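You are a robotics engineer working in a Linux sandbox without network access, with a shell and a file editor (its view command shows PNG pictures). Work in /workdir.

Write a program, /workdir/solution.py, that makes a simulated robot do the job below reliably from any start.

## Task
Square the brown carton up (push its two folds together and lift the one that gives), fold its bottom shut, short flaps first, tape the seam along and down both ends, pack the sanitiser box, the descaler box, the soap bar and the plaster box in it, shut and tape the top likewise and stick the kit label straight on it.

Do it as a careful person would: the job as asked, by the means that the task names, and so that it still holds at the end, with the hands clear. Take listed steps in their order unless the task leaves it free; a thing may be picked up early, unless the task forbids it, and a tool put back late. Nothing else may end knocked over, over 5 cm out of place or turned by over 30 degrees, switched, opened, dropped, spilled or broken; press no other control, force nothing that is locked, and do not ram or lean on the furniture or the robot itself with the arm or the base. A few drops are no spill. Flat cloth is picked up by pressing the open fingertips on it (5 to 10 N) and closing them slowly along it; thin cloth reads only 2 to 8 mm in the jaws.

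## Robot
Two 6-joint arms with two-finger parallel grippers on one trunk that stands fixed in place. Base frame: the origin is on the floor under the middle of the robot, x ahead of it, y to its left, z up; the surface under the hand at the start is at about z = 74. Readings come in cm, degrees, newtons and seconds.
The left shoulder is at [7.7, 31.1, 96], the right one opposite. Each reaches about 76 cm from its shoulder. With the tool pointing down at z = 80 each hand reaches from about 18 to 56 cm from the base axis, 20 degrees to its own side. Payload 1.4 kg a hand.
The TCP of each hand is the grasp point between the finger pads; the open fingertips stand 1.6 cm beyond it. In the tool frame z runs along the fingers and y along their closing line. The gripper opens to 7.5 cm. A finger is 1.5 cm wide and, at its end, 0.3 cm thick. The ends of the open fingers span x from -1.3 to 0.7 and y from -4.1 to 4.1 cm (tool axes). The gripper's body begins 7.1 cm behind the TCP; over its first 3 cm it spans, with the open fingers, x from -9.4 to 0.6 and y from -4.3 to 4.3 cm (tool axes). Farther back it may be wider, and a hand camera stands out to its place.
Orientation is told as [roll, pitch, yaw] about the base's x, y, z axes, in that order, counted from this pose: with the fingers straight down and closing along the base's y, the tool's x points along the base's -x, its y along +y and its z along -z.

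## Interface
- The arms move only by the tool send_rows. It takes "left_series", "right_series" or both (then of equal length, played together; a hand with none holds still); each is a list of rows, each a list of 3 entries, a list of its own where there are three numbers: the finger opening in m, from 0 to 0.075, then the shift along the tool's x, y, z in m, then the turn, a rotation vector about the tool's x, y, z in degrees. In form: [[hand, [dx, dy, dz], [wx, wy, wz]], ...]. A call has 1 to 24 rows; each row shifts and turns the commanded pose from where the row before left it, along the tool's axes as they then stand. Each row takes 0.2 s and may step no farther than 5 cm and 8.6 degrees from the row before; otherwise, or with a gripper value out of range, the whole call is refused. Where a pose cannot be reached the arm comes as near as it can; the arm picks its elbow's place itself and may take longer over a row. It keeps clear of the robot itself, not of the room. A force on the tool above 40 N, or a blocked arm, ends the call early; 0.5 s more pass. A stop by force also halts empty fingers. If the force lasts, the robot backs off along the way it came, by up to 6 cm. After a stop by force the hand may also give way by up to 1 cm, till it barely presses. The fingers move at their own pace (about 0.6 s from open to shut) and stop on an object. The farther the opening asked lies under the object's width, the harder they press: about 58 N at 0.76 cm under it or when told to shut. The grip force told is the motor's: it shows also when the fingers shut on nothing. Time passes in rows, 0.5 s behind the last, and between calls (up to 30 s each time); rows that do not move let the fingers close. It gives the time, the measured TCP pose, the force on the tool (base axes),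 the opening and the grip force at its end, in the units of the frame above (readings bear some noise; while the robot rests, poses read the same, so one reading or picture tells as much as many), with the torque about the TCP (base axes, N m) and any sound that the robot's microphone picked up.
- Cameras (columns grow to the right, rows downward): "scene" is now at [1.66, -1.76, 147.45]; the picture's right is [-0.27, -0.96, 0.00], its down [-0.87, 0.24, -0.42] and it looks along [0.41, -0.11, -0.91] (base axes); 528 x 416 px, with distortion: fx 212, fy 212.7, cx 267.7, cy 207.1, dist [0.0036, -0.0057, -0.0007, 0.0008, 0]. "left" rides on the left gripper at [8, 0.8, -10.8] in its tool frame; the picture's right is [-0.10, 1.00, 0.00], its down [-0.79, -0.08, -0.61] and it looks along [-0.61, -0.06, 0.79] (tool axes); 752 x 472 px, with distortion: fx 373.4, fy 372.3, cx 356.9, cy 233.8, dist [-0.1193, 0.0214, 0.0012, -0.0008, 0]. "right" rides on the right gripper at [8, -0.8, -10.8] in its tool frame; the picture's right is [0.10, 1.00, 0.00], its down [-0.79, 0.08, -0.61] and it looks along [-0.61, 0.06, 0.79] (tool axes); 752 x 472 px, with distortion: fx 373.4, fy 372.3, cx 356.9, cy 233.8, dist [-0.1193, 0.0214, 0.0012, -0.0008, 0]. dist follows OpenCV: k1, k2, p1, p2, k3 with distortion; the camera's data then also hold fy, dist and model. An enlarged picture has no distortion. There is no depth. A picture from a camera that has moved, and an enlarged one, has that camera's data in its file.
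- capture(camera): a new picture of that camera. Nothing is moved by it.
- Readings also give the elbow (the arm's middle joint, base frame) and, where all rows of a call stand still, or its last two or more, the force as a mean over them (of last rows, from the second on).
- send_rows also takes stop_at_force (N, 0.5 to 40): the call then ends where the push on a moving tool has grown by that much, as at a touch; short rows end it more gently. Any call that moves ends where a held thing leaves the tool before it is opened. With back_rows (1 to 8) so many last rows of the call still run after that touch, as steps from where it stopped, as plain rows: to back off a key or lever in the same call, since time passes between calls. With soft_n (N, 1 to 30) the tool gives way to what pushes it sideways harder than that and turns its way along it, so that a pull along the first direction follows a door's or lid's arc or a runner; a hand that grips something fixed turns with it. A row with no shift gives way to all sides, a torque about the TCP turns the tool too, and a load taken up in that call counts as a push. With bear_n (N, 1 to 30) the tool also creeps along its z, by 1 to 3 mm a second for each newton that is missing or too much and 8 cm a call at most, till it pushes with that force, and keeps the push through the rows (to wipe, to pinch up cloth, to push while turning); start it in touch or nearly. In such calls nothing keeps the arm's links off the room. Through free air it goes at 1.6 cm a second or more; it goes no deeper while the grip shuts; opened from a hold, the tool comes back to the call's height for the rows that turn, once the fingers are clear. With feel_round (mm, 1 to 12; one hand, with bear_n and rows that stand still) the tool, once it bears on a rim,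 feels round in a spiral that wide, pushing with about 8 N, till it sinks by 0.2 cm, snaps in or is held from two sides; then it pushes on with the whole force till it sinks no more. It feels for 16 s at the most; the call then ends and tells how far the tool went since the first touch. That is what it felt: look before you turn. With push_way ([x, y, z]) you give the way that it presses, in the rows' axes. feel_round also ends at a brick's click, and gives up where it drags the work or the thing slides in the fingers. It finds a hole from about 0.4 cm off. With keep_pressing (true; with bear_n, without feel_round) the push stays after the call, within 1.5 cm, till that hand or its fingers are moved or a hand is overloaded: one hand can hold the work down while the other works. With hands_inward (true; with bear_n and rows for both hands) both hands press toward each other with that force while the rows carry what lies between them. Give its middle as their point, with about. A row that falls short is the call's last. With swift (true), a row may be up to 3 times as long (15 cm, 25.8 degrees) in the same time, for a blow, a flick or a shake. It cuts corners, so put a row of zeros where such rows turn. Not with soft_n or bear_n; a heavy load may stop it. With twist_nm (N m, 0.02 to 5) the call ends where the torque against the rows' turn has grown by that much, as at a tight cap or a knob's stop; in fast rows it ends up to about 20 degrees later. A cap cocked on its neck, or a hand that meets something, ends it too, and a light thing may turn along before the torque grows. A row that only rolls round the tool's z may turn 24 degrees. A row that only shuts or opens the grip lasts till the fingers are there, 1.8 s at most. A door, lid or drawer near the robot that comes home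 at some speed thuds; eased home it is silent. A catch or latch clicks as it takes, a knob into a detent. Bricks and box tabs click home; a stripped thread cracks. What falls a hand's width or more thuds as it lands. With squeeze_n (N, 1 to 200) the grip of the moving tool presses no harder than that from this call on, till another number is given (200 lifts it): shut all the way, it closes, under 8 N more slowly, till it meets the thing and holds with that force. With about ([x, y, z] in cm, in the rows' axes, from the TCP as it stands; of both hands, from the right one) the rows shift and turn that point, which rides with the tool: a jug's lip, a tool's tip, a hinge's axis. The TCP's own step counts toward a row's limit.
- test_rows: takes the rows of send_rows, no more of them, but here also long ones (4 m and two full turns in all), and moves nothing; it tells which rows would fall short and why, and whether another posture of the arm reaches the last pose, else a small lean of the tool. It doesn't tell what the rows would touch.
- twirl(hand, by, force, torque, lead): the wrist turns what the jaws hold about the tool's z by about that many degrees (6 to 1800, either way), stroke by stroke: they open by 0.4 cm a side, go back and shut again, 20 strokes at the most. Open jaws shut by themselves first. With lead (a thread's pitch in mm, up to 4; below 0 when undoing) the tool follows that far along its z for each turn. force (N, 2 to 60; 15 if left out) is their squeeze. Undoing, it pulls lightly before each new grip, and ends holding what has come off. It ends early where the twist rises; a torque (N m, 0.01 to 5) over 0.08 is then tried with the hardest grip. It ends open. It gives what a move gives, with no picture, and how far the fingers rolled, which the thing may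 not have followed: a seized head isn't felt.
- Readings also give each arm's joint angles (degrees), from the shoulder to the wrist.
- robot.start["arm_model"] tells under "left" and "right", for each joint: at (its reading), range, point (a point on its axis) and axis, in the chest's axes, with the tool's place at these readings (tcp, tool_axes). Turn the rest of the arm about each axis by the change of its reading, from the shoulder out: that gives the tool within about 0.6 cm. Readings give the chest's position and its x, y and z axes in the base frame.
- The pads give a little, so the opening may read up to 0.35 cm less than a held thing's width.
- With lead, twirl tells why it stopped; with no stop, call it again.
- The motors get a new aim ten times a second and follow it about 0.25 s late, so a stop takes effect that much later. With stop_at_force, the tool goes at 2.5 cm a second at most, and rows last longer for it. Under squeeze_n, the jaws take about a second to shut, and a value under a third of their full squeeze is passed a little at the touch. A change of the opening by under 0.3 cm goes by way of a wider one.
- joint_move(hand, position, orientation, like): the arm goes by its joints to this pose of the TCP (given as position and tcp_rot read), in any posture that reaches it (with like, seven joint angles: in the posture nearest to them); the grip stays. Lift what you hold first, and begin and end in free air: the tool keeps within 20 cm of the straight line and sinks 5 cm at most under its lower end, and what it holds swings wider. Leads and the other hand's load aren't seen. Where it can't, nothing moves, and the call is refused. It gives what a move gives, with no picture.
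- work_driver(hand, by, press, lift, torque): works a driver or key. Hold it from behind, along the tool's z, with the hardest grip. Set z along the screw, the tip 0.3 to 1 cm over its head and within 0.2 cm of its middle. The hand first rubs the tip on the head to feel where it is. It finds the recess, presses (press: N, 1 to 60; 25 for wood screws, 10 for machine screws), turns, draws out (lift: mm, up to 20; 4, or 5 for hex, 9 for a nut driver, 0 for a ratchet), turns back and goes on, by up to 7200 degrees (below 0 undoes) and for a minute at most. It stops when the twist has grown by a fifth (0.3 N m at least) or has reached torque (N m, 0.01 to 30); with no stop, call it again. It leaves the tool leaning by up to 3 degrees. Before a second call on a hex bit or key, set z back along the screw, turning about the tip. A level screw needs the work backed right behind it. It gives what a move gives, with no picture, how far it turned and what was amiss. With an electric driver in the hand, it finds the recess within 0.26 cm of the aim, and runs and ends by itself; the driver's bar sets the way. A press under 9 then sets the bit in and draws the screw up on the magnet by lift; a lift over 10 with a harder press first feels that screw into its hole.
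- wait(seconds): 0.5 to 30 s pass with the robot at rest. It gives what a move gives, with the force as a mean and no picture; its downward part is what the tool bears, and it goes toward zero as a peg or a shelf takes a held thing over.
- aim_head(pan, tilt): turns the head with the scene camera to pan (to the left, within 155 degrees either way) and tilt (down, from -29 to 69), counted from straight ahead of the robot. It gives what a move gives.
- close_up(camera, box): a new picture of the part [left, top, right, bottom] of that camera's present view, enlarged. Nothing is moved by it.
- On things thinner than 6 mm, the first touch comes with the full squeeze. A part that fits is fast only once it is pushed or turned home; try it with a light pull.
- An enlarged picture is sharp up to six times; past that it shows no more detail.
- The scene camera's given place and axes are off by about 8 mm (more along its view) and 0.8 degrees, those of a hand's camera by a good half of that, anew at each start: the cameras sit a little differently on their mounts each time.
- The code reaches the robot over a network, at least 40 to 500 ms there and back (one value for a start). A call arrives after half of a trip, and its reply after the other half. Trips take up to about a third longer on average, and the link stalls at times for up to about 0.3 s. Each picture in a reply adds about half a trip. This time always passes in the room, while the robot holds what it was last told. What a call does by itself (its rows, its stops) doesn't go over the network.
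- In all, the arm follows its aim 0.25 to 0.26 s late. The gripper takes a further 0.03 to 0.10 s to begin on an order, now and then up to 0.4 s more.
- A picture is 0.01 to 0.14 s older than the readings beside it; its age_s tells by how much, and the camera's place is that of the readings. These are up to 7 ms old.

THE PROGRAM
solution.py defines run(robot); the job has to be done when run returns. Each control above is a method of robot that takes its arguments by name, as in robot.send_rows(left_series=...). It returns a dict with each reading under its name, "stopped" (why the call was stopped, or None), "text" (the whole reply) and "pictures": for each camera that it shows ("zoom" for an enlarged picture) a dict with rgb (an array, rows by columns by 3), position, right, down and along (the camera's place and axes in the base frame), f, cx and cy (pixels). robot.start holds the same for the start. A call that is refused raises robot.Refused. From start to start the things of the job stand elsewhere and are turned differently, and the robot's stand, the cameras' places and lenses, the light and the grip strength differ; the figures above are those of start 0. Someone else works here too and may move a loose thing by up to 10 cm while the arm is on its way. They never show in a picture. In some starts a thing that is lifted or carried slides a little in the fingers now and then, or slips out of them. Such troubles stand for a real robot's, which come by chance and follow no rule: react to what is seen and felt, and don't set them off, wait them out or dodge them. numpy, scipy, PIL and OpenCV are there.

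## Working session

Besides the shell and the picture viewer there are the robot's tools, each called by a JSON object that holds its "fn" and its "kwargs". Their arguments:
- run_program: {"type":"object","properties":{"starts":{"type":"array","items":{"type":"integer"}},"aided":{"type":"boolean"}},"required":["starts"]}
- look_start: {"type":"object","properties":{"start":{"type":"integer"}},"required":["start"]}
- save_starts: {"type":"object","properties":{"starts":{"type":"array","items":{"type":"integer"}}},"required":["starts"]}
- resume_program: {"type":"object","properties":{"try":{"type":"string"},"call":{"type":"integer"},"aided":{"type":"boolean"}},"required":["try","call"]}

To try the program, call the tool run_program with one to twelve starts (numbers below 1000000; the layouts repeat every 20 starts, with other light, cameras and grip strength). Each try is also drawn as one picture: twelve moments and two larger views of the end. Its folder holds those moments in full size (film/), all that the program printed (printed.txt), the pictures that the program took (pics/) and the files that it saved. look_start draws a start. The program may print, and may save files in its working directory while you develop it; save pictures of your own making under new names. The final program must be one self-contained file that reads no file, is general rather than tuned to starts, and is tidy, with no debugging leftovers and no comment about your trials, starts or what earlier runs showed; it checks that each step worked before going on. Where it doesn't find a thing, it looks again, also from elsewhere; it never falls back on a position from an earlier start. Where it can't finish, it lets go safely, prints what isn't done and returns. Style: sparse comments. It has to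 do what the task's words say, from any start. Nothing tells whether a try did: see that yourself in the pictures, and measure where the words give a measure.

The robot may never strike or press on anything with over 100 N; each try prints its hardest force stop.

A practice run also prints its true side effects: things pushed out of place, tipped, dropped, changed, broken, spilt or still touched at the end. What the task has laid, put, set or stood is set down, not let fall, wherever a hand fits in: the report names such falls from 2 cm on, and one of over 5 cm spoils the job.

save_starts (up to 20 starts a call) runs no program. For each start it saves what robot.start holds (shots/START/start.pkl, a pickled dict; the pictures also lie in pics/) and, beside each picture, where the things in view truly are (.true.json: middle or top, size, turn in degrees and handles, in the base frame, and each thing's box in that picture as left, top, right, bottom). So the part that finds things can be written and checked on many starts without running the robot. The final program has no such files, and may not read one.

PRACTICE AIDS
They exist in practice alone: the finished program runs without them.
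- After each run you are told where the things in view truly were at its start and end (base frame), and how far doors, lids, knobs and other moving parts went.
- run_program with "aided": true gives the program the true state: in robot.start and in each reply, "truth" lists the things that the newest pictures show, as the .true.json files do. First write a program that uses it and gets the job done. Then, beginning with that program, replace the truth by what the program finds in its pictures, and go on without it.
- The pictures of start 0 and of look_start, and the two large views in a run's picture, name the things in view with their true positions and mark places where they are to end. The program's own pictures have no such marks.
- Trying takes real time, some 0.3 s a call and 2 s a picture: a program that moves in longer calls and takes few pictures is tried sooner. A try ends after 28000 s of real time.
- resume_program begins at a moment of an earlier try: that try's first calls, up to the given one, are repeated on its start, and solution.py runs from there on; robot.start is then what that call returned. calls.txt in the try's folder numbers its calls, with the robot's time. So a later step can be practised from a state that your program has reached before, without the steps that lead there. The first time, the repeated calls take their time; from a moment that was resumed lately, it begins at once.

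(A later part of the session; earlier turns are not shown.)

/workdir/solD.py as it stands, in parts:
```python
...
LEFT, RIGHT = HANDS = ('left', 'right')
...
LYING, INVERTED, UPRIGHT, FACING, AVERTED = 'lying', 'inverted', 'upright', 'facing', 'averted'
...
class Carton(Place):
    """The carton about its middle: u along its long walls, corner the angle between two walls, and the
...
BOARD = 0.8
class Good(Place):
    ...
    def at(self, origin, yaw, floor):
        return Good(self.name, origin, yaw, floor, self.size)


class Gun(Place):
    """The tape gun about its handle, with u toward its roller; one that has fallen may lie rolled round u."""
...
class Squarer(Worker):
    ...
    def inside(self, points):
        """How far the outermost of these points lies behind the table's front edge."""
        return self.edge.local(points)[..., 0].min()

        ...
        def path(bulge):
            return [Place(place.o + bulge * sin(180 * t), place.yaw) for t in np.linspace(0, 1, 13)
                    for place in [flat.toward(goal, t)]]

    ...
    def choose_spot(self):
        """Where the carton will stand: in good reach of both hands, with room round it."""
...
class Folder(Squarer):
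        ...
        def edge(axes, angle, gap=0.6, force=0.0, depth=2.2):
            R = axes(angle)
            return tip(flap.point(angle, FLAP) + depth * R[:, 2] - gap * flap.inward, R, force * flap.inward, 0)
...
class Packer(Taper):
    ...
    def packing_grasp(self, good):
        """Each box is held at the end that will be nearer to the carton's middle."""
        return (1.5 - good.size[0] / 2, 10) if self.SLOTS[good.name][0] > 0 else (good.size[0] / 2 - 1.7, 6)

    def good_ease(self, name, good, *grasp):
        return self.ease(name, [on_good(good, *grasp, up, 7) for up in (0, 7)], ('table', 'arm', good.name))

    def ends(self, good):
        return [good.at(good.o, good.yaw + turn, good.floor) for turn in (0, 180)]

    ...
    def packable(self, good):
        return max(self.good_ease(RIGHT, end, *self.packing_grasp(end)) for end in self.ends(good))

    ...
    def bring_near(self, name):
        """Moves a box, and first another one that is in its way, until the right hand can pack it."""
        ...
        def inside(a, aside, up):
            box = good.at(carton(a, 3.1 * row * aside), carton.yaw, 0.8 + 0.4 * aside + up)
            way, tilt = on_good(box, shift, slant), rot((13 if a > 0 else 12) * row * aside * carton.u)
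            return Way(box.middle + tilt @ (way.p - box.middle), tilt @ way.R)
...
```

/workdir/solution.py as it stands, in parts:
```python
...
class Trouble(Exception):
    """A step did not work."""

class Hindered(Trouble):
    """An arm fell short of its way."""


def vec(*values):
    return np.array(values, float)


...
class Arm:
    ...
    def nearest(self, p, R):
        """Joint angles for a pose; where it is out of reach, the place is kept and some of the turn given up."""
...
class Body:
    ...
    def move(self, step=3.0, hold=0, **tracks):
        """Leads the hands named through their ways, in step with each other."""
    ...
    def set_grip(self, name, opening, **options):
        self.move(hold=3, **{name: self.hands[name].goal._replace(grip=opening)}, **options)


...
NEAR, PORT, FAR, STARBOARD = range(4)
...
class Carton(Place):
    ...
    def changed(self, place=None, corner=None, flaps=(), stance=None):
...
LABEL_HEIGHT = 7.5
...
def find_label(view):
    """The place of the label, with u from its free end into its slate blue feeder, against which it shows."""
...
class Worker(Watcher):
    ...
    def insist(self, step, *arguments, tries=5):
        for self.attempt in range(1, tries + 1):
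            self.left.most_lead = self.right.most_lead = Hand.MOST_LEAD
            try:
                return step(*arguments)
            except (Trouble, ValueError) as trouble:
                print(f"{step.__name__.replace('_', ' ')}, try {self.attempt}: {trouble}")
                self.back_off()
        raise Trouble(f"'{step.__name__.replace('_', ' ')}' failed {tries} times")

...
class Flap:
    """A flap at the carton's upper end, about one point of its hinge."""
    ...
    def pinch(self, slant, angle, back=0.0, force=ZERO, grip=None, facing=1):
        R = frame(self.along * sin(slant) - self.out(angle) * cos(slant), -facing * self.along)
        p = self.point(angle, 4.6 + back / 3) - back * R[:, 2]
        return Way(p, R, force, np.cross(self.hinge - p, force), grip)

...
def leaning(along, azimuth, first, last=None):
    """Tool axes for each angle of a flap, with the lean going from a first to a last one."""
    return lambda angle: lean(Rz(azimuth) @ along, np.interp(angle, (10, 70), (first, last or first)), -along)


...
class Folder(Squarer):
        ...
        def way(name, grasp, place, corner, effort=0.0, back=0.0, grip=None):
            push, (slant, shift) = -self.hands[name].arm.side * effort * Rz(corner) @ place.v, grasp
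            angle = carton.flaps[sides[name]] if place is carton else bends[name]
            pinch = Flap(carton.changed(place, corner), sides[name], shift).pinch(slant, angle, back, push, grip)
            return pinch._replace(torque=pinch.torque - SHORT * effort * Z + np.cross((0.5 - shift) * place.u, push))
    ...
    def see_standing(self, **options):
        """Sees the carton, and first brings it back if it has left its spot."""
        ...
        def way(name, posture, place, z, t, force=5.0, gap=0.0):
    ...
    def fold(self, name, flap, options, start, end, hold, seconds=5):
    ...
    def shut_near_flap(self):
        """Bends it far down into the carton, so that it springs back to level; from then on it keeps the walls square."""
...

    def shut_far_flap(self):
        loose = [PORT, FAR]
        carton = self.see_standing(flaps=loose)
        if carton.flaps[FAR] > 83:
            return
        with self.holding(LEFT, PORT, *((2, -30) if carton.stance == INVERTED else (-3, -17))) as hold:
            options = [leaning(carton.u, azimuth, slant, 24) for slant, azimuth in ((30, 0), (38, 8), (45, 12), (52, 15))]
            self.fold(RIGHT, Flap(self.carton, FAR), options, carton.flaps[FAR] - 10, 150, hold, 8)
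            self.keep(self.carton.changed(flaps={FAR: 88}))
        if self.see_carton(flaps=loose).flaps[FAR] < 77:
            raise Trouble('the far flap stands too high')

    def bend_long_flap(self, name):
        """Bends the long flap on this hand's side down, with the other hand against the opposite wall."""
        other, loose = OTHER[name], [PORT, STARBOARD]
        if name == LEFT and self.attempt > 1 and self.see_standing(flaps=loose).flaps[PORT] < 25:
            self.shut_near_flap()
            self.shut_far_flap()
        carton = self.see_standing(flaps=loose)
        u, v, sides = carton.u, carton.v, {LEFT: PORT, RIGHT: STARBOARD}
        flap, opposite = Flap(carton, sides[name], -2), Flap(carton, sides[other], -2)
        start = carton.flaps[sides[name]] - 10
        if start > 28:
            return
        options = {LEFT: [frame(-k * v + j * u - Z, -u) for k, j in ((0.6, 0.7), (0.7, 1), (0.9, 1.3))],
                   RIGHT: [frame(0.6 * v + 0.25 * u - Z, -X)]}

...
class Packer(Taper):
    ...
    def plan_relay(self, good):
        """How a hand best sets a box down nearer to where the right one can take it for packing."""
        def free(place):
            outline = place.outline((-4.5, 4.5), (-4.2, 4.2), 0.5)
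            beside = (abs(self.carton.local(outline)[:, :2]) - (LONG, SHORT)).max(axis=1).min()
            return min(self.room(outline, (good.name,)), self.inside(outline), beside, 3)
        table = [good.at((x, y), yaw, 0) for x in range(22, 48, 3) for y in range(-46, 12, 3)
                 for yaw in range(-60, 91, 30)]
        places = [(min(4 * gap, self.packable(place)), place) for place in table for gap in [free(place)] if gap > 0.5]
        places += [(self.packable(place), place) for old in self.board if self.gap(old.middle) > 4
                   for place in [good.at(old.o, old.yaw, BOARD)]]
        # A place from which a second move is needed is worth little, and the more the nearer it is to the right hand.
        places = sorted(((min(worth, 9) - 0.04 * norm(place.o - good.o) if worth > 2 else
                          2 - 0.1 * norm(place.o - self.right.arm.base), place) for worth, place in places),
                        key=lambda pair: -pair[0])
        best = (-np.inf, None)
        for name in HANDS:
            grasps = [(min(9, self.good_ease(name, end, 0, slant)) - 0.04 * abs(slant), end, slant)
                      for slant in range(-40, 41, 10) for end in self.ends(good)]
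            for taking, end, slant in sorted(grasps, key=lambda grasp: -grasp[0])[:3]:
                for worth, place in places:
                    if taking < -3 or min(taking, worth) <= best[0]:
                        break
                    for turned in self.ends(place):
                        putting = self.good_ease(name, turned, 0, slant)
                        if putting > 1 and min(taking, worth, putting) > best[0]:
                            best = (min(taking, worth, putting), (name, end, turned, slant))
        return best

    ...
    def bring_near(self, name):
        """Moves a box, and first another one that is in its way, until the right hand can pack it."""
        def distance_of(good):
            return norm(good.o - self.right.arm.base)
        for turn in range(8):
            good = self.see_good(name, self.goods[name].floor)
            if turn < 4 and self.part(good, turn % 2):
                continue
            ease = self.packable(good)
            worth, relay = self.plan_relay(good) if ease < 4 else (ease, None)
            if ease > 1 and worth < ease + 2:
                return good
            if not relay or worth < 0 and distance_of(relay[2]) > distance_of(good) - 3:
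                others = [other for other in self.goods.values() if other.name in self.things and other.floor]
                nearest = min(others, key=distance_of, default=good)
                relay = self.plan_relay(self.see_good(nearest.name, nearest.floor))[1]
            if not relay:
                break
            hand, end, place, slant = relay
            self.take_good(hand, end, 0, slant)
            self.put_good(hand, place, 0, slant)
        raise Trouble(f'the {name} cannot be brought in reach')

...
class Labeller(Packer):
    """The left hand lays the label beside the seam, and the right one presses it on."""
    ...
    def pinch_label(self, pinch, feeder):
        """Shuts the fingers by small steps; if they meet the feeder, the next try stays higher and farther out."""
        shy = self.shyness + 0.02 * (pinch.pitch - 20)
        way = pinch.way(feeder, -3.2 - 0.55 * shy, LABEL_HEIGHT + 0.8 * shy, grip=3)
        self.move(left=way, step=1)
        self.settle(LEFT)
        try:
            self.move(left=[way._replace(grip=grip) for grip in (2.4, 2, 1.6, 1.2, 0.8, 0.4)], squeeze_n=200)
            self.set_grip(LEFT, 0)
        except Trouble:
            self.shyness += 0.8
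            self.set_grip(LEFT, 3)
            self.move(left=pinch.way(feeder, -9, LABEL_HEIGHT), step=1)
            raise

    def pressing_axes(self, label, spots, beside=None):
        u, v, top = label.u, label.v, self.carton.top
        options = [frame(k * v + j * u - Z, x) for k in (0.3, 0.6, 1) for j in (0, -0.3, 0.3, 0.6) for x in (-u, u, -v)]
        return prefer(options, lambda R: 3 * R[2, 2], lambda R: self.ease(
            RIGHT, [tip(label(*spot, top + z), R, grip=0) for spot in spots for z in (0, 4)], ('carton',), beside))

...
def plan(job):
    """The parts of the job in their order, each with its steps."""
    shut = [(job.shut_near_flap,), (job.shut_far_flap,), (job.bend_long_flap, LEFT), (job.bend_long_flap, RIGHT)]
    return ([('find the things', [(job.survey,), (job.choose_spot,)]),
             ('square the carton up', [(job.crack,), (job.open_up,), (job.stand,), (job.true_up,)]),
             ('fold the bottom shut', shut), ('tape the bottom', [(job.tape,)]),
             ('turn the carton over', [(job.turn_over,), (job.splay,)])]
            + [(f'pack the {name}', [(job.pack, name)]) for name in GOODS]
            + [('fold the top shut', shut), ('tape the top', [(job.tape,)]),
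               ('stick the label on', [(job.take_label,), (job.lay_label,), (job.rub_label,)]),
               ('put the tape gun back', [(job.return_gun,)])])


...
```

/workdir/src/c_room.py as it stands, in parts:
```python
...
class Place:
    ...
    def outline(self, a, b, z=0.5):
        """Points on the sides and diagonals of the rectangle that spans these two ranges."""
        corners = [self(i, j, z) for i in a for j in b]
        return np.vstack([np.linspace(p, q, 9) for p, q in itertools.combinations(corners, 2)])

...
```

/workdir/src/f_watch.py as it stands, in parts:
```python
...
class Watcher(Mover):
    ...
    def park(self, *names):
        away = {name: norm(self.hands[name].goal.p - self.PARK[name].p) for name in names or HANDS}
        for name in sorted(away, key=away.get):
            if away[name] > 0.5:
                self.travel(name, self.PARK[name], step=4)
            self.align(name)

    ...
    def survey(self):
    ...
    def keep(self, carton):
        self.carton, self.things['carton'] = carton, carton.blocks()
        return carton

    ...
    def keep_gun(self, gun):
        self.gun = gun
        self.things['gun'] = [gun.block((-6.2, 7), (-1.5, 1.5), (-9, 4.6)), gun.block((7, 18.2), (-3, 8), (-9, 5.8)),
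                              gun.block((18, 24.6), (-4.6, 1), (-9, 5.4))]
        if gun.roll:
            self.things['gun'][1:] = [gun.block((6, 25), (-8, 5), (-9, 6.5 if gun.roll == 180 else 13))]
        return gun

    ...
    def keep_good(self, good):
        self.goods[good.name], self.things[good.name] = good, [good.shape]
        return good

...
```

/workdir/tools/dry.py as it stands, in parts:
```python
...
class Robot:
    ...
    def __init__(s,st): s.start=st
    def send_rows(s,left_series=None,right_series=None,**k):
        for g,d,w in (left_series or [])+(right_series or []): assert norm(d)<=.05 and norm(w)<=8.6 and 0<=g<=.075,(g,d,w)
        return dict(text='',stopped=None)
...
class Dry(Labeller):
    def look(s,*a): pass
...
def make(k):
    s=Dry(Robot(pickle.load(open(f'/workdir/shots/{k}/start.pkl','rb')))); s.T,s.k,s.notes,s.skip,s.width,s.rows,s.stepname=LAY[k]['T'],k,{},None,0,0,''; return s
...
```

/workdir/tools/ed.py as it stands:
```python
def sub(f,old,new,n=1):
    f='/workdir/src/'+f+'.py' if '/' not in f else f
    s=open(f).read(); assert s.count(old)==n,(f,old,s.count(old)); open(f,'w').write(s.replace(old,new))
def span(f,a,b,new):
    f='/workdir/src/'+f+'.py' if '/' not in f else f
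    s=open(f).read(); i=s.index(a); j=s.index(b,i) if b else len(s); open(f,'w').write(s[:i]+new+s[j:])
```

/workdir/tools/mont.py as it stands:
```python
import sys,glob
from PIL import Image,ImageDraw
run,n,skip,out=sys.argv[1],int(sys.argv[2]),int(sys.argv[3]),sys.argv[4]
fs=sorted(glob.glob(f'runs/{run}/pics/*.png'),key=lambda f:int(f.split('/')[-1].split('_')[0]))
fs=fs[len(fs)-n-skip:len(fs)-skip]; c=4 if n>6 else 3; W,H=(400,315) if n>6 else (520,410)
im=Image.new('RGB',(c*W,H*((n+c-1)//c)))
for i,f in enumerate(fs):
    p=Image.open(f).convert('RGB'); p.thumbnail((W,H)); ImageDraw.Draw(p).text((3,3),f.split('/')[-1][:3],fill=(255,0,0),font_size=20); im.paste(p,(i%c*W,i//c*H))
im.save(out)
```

```bash
cd /workdir; python tools/mont.py 122_start131 12 6 /tmp/d.png; sed -n 765,832p runs/122_start131/calls.txt | cut -d' ' -f1,2,4 | sed 's/send_rows/r/' | tr '\n' ';'; sed -n '/def lift_finger/,$p' src/k_label.py; cat > /tmp/t4.py <<'E'
import sys; sys.path.insert(0,'/workdir/tools'); sys.argv=sys.argv[:1]
from dry import *
s=make(9); s.survey(); s.choose_spot(); s.park(); s.keep(Carton(UPRIGHT,(42.8,-18.8,-29,90,-72,0,0,0))); s.keep_gun(Gun((42,-66,40)))
for n,g in s.goods.items(): print(n,g.o,round(s.packable(g),1))
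g=s.goods['sanitiser box']; del s.things['plaster box']
for old in s.board: print('at',old.o,[round(s.good_ease(RIGHT,e,*s.packing_grasp(e)),1) for e in s.ends(g.at(old.o,old.yaw,BOARD))],'L',[round(max(s.good_ease(LEFT,e,0,sl) for e in s.ends(g.at(old.o,old.yaw,BOARD))),1) for sl in range(-40,41,20)],'R',[round(max(s.good_ease(RIGHT,e,0,sl) for e in s.ends(g.at(old.o,old.yaw,BOARD))),1) for sl in range(-40,41,20)])
s.keep_good(s.goods['plaster box'])
pg=s.put_good; s.put_good=lambda n,g,*a:(print('relay',n,g.name,g.o,g.yaw,a,flush=True),pg(n,g,*a))
try: print(s.bring_near('sanitiser box').o)
except Trouble as t: print(t)
print([(x,y,yaw,round(s.packable(p),1)) for x in (22,25,28,31) for y in (-7,-1,5,11,17) for yaw in (0,90) for p in [g.at((x,y),yaw,0)] if s.inside(p.outline((-4.5,4.5),(-4.2,4.2),.5))>0.5],s.edge.o,s.things.keys())
E
timeout 50 python /tmp/t4.py; sed -n '/def room/,/def clearance/p;/def inside/,/^$/p' src/c_room.py src/f_watch.py | head -40
```

```text
765 1646.4 close_up;766 1647.6 r;767 1648.6 r;768 1650.5 r;769 1651.5 r;770 1652.6 r;771 1655.5 r;772 1657.2 r;773 1659.0 r;774 1659.9 r;775 1660.8 r;776 1661.6 joint_move;777 1667.2 r;778 1668.0 joint_move;779 1668.2 close_up;780 1668.8 close_up;781 1674.5 r;782 1675.4 r;783 1675.5 close_up;784 1676.7 r;785 1677.8 r;786 1679.7 r;787 1682.4 r;788 1684.0 r;789 1687.5 r;790 1691.8 r;791 1692.0 close_up;792 1693.0 r;793 1693.1 close_up;794 1694.3 r;795 1695.4 r;796 1696.5 r;797 1699.9 r;798 1705.6 r;799 1706.5 r;800 1707.5 r;801 1708.6 r;802 1711.3 r;803 1715.0 r;804 1716.6 r;805 1718.7 r;806 1720.2 r;807 1725.8 r;808 1727.0 r;809 1728.8 r;810 1733.2 r;811 1733.3 close_up;812 1734.1 close_up;813 1735.2 r;814 1736.0 r;815 1736.2 close_up;816 1736.9 close_up;817 1738.0 r;818 1738.8 r;819 1739.7 r;820 1740.6 r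;821 1740.8 close_up;822 1741.5 close_up;823 1742.6 r;824 1743.4 r;825 1743.6 close_up;826 1744.3 close_up;827 1745.4 r;828 1746.3 r;829 1747.2 r;830 1747.4 close_up;831 1748.0 close_up;832 1749.0 r;    def lift_finger(self):
        self.move(right=[Way(self.right.goal.p), Way(self.right.goal.p + 5 * Z)], step=1.5)
        self.park(RIGHT)

    def lay_label(self):
        if self.left.opening > 0.3:
            return
        carton, pinch = self.see_carton() if self.attempt > 1 else self.carton, self.pinch
        target, top = pinch.target(carton), carton.top
        self.rescue = lambda: self.move(left=Way(self.left.p + 7 * Z))
        self.travel(LEFT, raised(pinch.laying(target, top, 35), 4))
        self.confirm_carton()
        self.move(left=raised(pinch.laying(target, top, 35), 1.5), step=1.5)
        self.settle(LEFT)
        self.move(left=[pinch.laying(target, top, angle) for angle in (35, 25, 15, 7)], step=0.5, hold=1)
        self.rescue, spots = None, [(2.5, 0), (0, 0)]
        self.dab(target, spots, self.pressing_axes(target, spots))
        self.set_grip(LEFT, 0.8)
        self.move(left=pinch.way(target, -6, top + 1.2, 8), step=0.5, hold=1)
        self.move(left=pinch.way(target, -9, top + 3, 8), step=1)
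        self.park(LEFT)
        self.lift_finger()

    def see_stuck_label(self):
        self.park()
        carton = self.see_carton()
        target = self.pinch.target(carton)
        label = find_paper(self.look(target(0, 0, carton.top), vec(10, 10, 2)), target, TABLE + carton.top)
        if not label:
            raise Trouble('the label does not show on the carton')
        return label

    def rub_label(self):
        label = self.see_stuck_label()
        spots = [(-1.8, 0), (-3.6, 1.9), (-3.6, -1.9), (0, -1.9), (3.6, -1.9), (3.6, 1.9), (0, 1.9)]
        self.dab(label, spots, self.pressing_axes(label, spots))
        self.lift_finger()
        askew = abs(wrap(self.see_stuck_label().yaw - self.carton.yaw))
        if askew > 6:
            print(f'The label is not straight: it lies {askew:.0f} degrees off the seam.')
sanitiser box [49.6 14.8 74. ] -86.7
descaler box [49.5  2.8 74. ] -57.0
soap bar [41.2 14.8 74. ] -74.1
plaster box [41.1  2.8 74. ] 3.7
at [49.6 14.8 74. ] [np.float64(-100.7), np.float64(-86.7)] L [np.float64(7.6), np.float64(9.3), np.float64(9.4), np.float64(9.4), np.float64(9.4)] R [np.float64(-68.2), np.float64(-65.8), np.float64(-80.5), np.float64(-81.6), np.float64(-56.3)]
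at [49.5  2.8 74. ] [np.float64(-67.9), np.float64(-57.2)] L [np.float64(-0.9), np.float64(2.8), np.float64(-1.7), np.float64(6.5), np.float64(6.5)] R [np.float64(-9.1), np.float64(1.0), np.float64(-3.0), np.float64(-3.4), np.float64(3.0)]
at [41.2 14.8 74. ] [np.float64(-79.7), np.float64(-64.5)] L [np.float64(6.0), np.float64(6.0), np.float64(6.0), np.float64(6.0), np.float64(6.0)] R [np.float64(-74.3), np.float64(-72.0), np.float64(-74.1), np.float64(-59.0), np.float64(6.0)]
at [41.1  2.8 74. ] [np.float64(-64.5), np.float64(-10.6)] L [np.float64(-0.8), np.float64(-2.0), np.float64(0.9), np.float64(10.0), np.float64(9.9)] R [np.float64(-17.6), np.float64(-10.5), np.float64(1.2), np.float64(-7.6), np.float64(-4.7)]
relay right plaster box [ 43. -37.  74.] -60.0 (0, 0)
relay right descaler box [ 40. -46.  74.] -30.0 (0, 30)
relay left soap bar [41.1  2.8 74. ] -88.0 (0, 10)
relay left sanitiser box [41.2 14.8 74. ] -93.0 (0, 0)
relay left soap bar [49.5  2.8 74. ] -88.0 (0, 20)
relay left soap bar [41.1  2.8 74. ] -88.0 (0, 20)
relay left soap bar [49.5  2.8 74. ] -88.0 (0, 20)
relay left soap bar [41.1  2.8 74. ] -88.0 (0, 20)
the sanitiser box cannot be brought in reach
[] [ 32.  -25.3  74. ] dict_keys(['table', 'stand', 'carton', 'gun', 'feeder', 'wall', 'leaflet', 'plaster box', 'descaler box', 'sanitiser box', 'soap bar'])
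```

View /tmp/d.png

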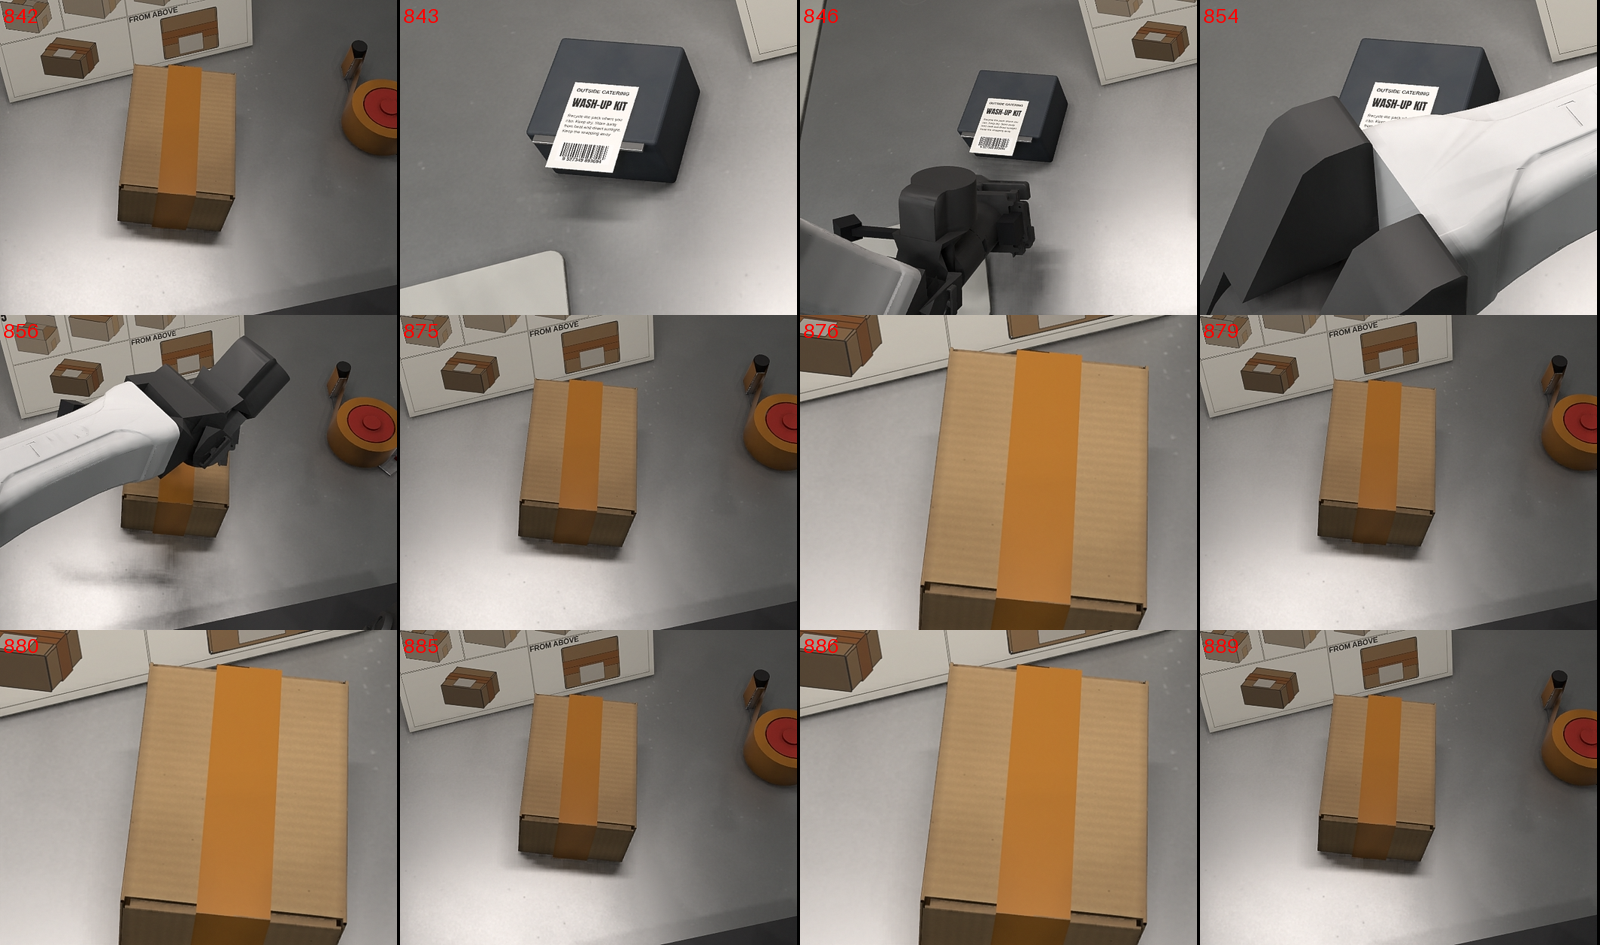

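```bash
cd /workdir; PYTHONPATH=tools python - <<'E'
from ed import *
span('k_label','        try:\n            self.move(left=[way._replace(grip=grip)','    def pressing_axes(self','''        for grips in (2.4, 2, 1.6, 1.2, 0.8, 0.4), (0, 0, 0, 0), (0, 0):
            with contextlib.suppress(Trouble):
                self.move(left=[way._replace(grip=grip) for grip in grips], squeeze_n=200)
            if 'force' in (self.reply['stopped'] or ''):
                self.shyness += 0.5
                self.set_grip(LEFT, 3)
                self.move(left=pinch.way(feeder, -9, LABEL_HEIGHT), step=1)
                raise Trouble("the fingers have met the label's feeder")

''')
sub('k_label','''    def see_stuck_label(self):''','''    def fetch_label(self):
        """The arm may hide a label that has stayed on its feeder, so the feeder is looked at once more at the end."""
        for _ in range(3):
            self.insist(self.take_label)
            self.insist(self.lay_label)
            if not find_label(self.look(self.label.o + 3 * Z, vec(12, 12, 5))):
                return
            self.shyness -= 0.4
        raise Trouble('the label has not come off its feeder')

    def see_stuck_label(self):''')
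sub('l_job',"[(job.take_label,), (job.lay_label,), (job.rub_label,)]","[(job.fetch_label,), (job.rub_label,)]")
sub('f_watch','''            except (Trouble, ValueError) as trouble:
''','''            except GivenUp:
                raise
            except (Trouble, ValueError) as trouble:
''')
sub('f_watch','''raise Trouble(f"'{step''','''raise GivenUp(f"'{step''')
sub('a_kin','''class Hindered(Trouble):''','''class GivenUp(Trouble):
    """A step did not work in any of its tries."""


class Hindered(Trouble):''')
sub('j_pack',"for x in range(22, 48, 3) for y in range(-46, 12, 3)","for x in range(22, 53, 3) for y in range(-52, 12, 3)")
sub('j_pack',"key=lambda grasp: -grasp[0])[:3]:","key=lambda grasp: -grasp[0])[:10]:")
sub('j_pack','''        for turn in range(8):
''','''        moved = [name]
        for turn in range(10):
''')
sub('j_pack','''                nearest = min(others, key=distance_of, default=good)
''','''                nearest = min(others, key=lambda other: (other.name in moved, distance_of(other)), default=good)
                moved.append(nearest.name)
''')
sub('h_flaps','''    def shut_far_flap(self):''','''    def crease_near_flap(self):
        """Presses the shut flap deeper than the left hand can where the carton stands far to the right."""
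        carton = self.see_standing(flaps=[NEAR, PORT, FAR])
        options = [leaning(carton.u, azimuth, 30) for azimuth in (0, 15)]
        self.fold(RIGHT, Flap(carton, NEAR), options, min(carton.flaps[NEAR], 80) - 15, 145, lambda force: self.left.goal)
        self.keep(carton.changed(flaps={NEAR: 87}))
        self.park()

    def shut_far_flap(self):''')
sub('h_flaps','''            self.shut_near_flap()
            self.shut_far_flap()
''','''            if self.attempt % 2:
                self.shut_near_flap()
            else:
                self.crease_near_flap()
            self.shut_far_flap()
''')
E
cat src/*.py > final.py; python -m py_compile final.py; cp final.py solution.py; cat >> solution.py <<'E'


whole = run


def run(robot):
    if 'truth' not in robot.start:
        return whole(robot)
    import time
    t0, job = time.time(), Labeller(robot)
    call = job.call
    def timed(*a, **k):
        if time.time() - t0 > 630: raise TimeoutError
        return call(*a, **k)
    job.call = timed
    try:
        job.insist(job.survey); job.choose_spot()
        if job.spot.o[1] < -26:
            for st in (job.crack,), (job.open_up,), (job.stand,), (job.true_up,), (job.shut_near_flap,), (job.crease_near_flap,), (job.shut_far_flap,), (job.bend_long_flap, LEFT):
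                job.insist(*st); print(st[0].__name__, round(time.time() - t0))
        else:
            job.see_standing = lambda: Carton(UPRIGHT, (*job.spot.o[:2], job.spot.yaw, 90, 90, 90, 90, 90))
            job.insist(job.take_label, tries=3); print('label', job.pinch, job.shyness)
    except (Trouble, TimeoutError) as t:
        print('end', repr(t))
E
python -m py_compile solution.py; (timeout 40 python /tmp/t4.py | tail -8 | cut -c1-90) & (timeout 40 python tools/dry.py 3 | cut -c1-250); wait
```

```text
at [49.5  2.8 74. ] [np.float64(-67.9), np.float64(-57.2)] L [np.float64(-0.9), np.float64
at [41.2 14.8 74. ] [np.float64(-79.7), np.float64(-64.5)] L [np.float64(6.0), np.float64(
at [41.1  2.8 74. ] [np.float64(-64.5), np.float64(-10.6)] L [np.float64(-0.8), np.float64
relay right plaster box [ 43. -37.  74.] -60.0 (0, 0)
relay left sanitiser box [41.1  2.8 74. ] -88.0 (0, 10)
relay right sanitiser box [ 40. -46.  74.] -30.0 (0, 0)
[ 40. -46.  74.]
[] [ 32.  -25.3  74. ] dict_keys(['table', 'stand', 'carton', 'gun', 'feeder', 'descaler b
3 spot [ 43. -18.] -25 slides 1 (-3.6, 20, 1, 0) r30:43,-37 r40:43,-37 r-30:40,-37 l0:44,6 r20:43,-37 27s
     pack take_good/travel r room -1.2; pack bring_near/take_good r room -1.2; pack put_good/travel r room -1.2; shut_near_flap raise_flap BODY -1.5
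```

{"fn": "run_program", "kwargs": {"starts": [121,131], "aided": true}}

```text
start 121: the program ran to its end; ended at 523 s after 210 calls; force stops 0; side effects: kit carton left bottom is still touched; kit carton right bottom is still touched; picture: runs/123_start121/film.png
truly, at the start (base frame, cm): brown carton middle [33.8, -28.2, 74.2], turned -73.0 degrees; sanitiser box middle [33.1, -8.1, 76.6], turned -180.0 degrees; brown carton inside top [29.6, -29.5, 81.3], turned -73.0 degrees; descaler box middle [21.1, -8.7, 76.3], turned -175.0 degrees; soap bar middle [32.7, 0.3, 76.1], turned -180.0 degrees; plaster box middle [20.7, -0.3, 76.2], turned -175.0 degrees; kit label middle [43.7, -1.6, 81.5], turned -97.0 degrees; stores board middle [26.9, -4.2, 74.4], turned -177.0 degrees; brown carton back bottom flap middle [29.6, -44.1, 75.1], turned to 0.0 degrees (shut 90.0, open 0.0); brown carton front bottom flap middle [25.6, -30.7, 74.2], turned to 0.0 degrees (shut 90.0, open 0.0); brown carton back wall middle [37.8, -41.6, 75.1], turned to 178.0 degrees (shut 90.0, open 0.0); brown carton left bottom flap middle [25.1, -27.7, 74.8], turned to 0.0 degrees (shut 90.0, open 0.0); label feeder middle [47.5, -2.0, 77.7], turned -97.0 degrees; brown carton left wall middle [33.0, -25.4, 74.8], turned to 2.0 degrees (shut 90.0, open 0.0); red tape gun middle [33.8, -59.4, 76.9], turned 8.0 degrees; brown carton left top flap middle [40.9, -23.0, 74.8], turned to 0.0 degrees (shut 90.0, open 0.0)
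truly, at the end (base frame, cm): brown carton middle [35.7, -34.7, 86.2], turned -30.0 degrees; sanitiser box middle [32.6, -5.3, 76.6], turned -173.0 degrees; brown carton inside top [39.4, -28.5, 90.7], turned -30.0 degrees; descaler box middle [20.8, -7.2, 76.3], turned -168.0 degrees; soap bar middle [31.3, 3.0, 76.1], turned -173.0 degrees; plaster box middle [19.4, 1.1, 76.2], turned -168.0 degrees; kit label middle [43.7, -1.6, 81.5], turned -97.0 degrees; brown carton right bottom flap middle [48.3, -33.8, 94.4], turned to 0.1 degrees (shut 90.0, open 0.0); brown carton left bottom flap middle [32.5, -24.5, 93.9], turned to 35.2 degrees (shut 90.0, open 0.0); brown carton right wall middle [48.2, -33.7, 86.1], turned to 88.9 degrees (shut 90.0, open 0.0); brown carton left wall middle [30.7, -23.4, 86.3], turned to 88.9 degrees (shut 90.0, open 0.0); brown carton front bottom flap middle [35.8, -34.8, 94.9], turned to -0.6 degrees (shut 90.0, open 0.0); brown carton back bottom flap middle [43.9, -21.3, 94.6], turned to -21.7 degrees (shut 90.0, open 0.0); brown carton back wall middle [43.2, -22.4, 86.2], turned to 91.1 degrees (shut 90.0, open 0.0); brown carton right top flap middle [48.1, -33.6, 77.9], turned to 1.1 degrees (shut 90.0, open 0.0); brown carton left top flap middle [30.5, -23.3, 78.1], turned to -1.1 degrees (shut 90.0, open 0.0)
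truly, parts that move: brown carton back bottom flap turns from 90 (shut) to 0 (open) degrees: 0 at the start, -43.4 to 0.6 on the way, -21.7 at the end; brown carton front bottom flap turns from 90 (shut) to 0 (open) degrees: 0 at the start, -9.9 to 0.5 on the way, -0.6 at the end; brown carton back wall turns from 90 (shut) to 0 (open) degrees: 178 at the start, 45 to 178 on the way, 91.1 at the end; brown carton left bottom flap turns from 90 (shut) to 0 (open) degrees: 0 at the start, -0.1 to 35.2 on the way, 35.2 at the end; brown carton left wall turns from 90 (shut) to 0 (open) degrees: 2 at the start, 2 to 135 on the way, 88.9 at the end; brown carton left top flap turns from 90 (shut) to 0 (open) degrees: 0 at the start, -1.3 to 0 on the way, -1.1 at the end; brown carton back top flap turns from 90 (shut) to 0 (open) degrees: 0 at the start, -1.3 to 1.2 on the way, 1.2 at the end; brown carton front top flap turns from 90 (shut) to 0 (open) degrees: 0 at the start, -1.9 to 1.2 on the way, 0.2 at the end
crack, try 1: the flap did not come up
crack 348
open_up 433
stand 501
true_up 576
end TimeoutError()

start 131: the program ran to its end; ended at 133 s after 66 calls; force stops 0; side effects: kit label is still touched; picture: runs/123_start131/film.png
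truly, at the start (base frame, cm): brown carton middle [37.9, -6.0, 74.2], turned -119.0 degrees; sanitiser box middle [28.7, 29.1, 76.6], turned 93.0 degrees; brown carton inside top [34.0, -3.8, 81.3], turned -119.0 degrees; descaler box middle [27.7, 41.1, 76.3], turned 97.0 degrees; soap bar middle [37.1, 29.8, 76.1], turned 93.0 degrees; plaster box middle [36.1, 41.8, 76.2], turned 97.0 degrees; kit label middle [49.7, 19.1, 81.5], turned -107.0 degrees; brown carton left bottom flap middle [32.1, 0.6, 74.8], turned to 0.0 degrees (shut 90.0, open 0.0); brown carton front bottom flap middle [30.3, -1.9, 74.2], turned to 0.0 degrees (shut 90.0, open 0.0); brown carton back bottom flap middle [23.6, -14.1, 75.1], turned to 0.0 degrees (shut 90.0, open 0.0); brown carton left wall middle [39.4, -3.3, 74.8], turned to 2.0 degrees (shut 90.0, open 0.0); brown carton back wall middle [31.2, -18.3, 75.1], turned to 178.0 degrees (shut 90.0, open 0.0); brown carton left top flap middle [46.6, -7.3, 74.8], turned to 0.0 degrees (shut 90.0, open 0.0); stores board middle [32.4, 35.4, 74.4], turned 95.0 degrees; brown carton front top flap middle [45.5, -10.1, 74.2], turned to 0.0 degrees (shut 90.0, open 0.0); brown carton back top flap middle [38.8, -22.4, 75.1], turned to 0.0 degrees (shut 90.0, open 0.0)
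truly, at the end (base frame, cm): brown carton middle [37.9, -6.0, 74.2], turned -119.0 degrees; sanitiser box middle [28.7, 29.1, 76.6], turned 93.0 degrees; brown carton inside top [34.0, -3.8, 81.3], turned -119.0 degrees; descaler box middle [27.7, 41.1, 76.3], turned 97.0 degrees; soap bar middle [37.1, 29.8, 76.1], turned 93.0 degrees; plaster box middle [36.1, 41.8, 76.2], turned 97.0 degrees; kit label middle [39.9, -21.3, 90.5], turned -113.0 degrees; brown carton back top flap middle [38.8, -22.4, 75.1], turned to 0.0 degrees (shut 90.0, open 0.0); brown carton back wall middle [31.2, -18.3, 75.1], turned to 178.0 degrees (shut 90.0, open 0.0); brown carton right top flap middle [37.0, -24.9, 74.4], turned to -0.0 degrees (shut 90.0, open 0.0); brown carton right wall middle [29.8, -20.9, 74.4], turned to 2.0 degrees (shut 90.0, open 0.0); brown carton back bottom flap middle [23.6, -14.1, 75.1], turned to 0.0 degrees (shut 90.0, open 0.0); brown carton front top flap middle [45.5, -10.1, 74.2], turned to 0.0 degrees (shut 90.0, open 0.0); brown carton left top flap middle [46.6, -7.3, 74.8], turned to 0.0 degrees (shut 90.0, open 0.0); brown carton left wall middle [39.4, -3.3, 74.8], turned to 2.0 degrees (shut 90.0, open 0.0); brown carton front bottom flap middle [30.3, -1.9, 74.2], turned to 0.0 degrees (shut 90.0, open 0.0)
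truly, parts that move: brown carton left bottom flap turns from 90 (shut) to 0 (open) degrees: 0 at the start, 0 to 0 on the way, 0 at the end; brown carton front bottom flap turns from 90 (shut) to 0 (open) degrees: 0 at the start, 0 to 0 on the way, 0 at the end; brown carton back bottom flap turns from 90 (shut) to 0 (open) degrees: 0 at the start, 0 to 0 on the way, 0 at the end; brown carton left wall turns from 90 (shut) to 0 (open) degrees: 2 at the start, 2 to 2 on the way, 2 at the end; brown carton back wall turns from 90 (shut) to 0 (open) degrees: 178 at the start, 178 to 178 on the way, 178 at the end; brown carton left top flap turns from 90 (shut) to 0 (open) degrees: 0 at the start, 0 to 0 on the way, 0 at the end; brown carton front top flap turns from 90 (shut) to 0 (open) degrees: 0 at the start, 0 to 0 on the way, 0 at the end; brown carton back top flap turns from 90 (shut) to 0 (open) degrees: 0 at the start, 0 to 0 on the way, 0 at the end
label Pinch(row=-3.6, pitch=40, side=1, skew=0) 0.0
```

```bash
cd /workdir; cp final.py solution.py
```

```text
(no output)
```

```bash
cd /workdir && python3 -m py_compile solution.py && echo compiles && cmp solution.py final.py && echo same && wc -l solution.py
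```

```text
compiles
same
2646 solution.py
```

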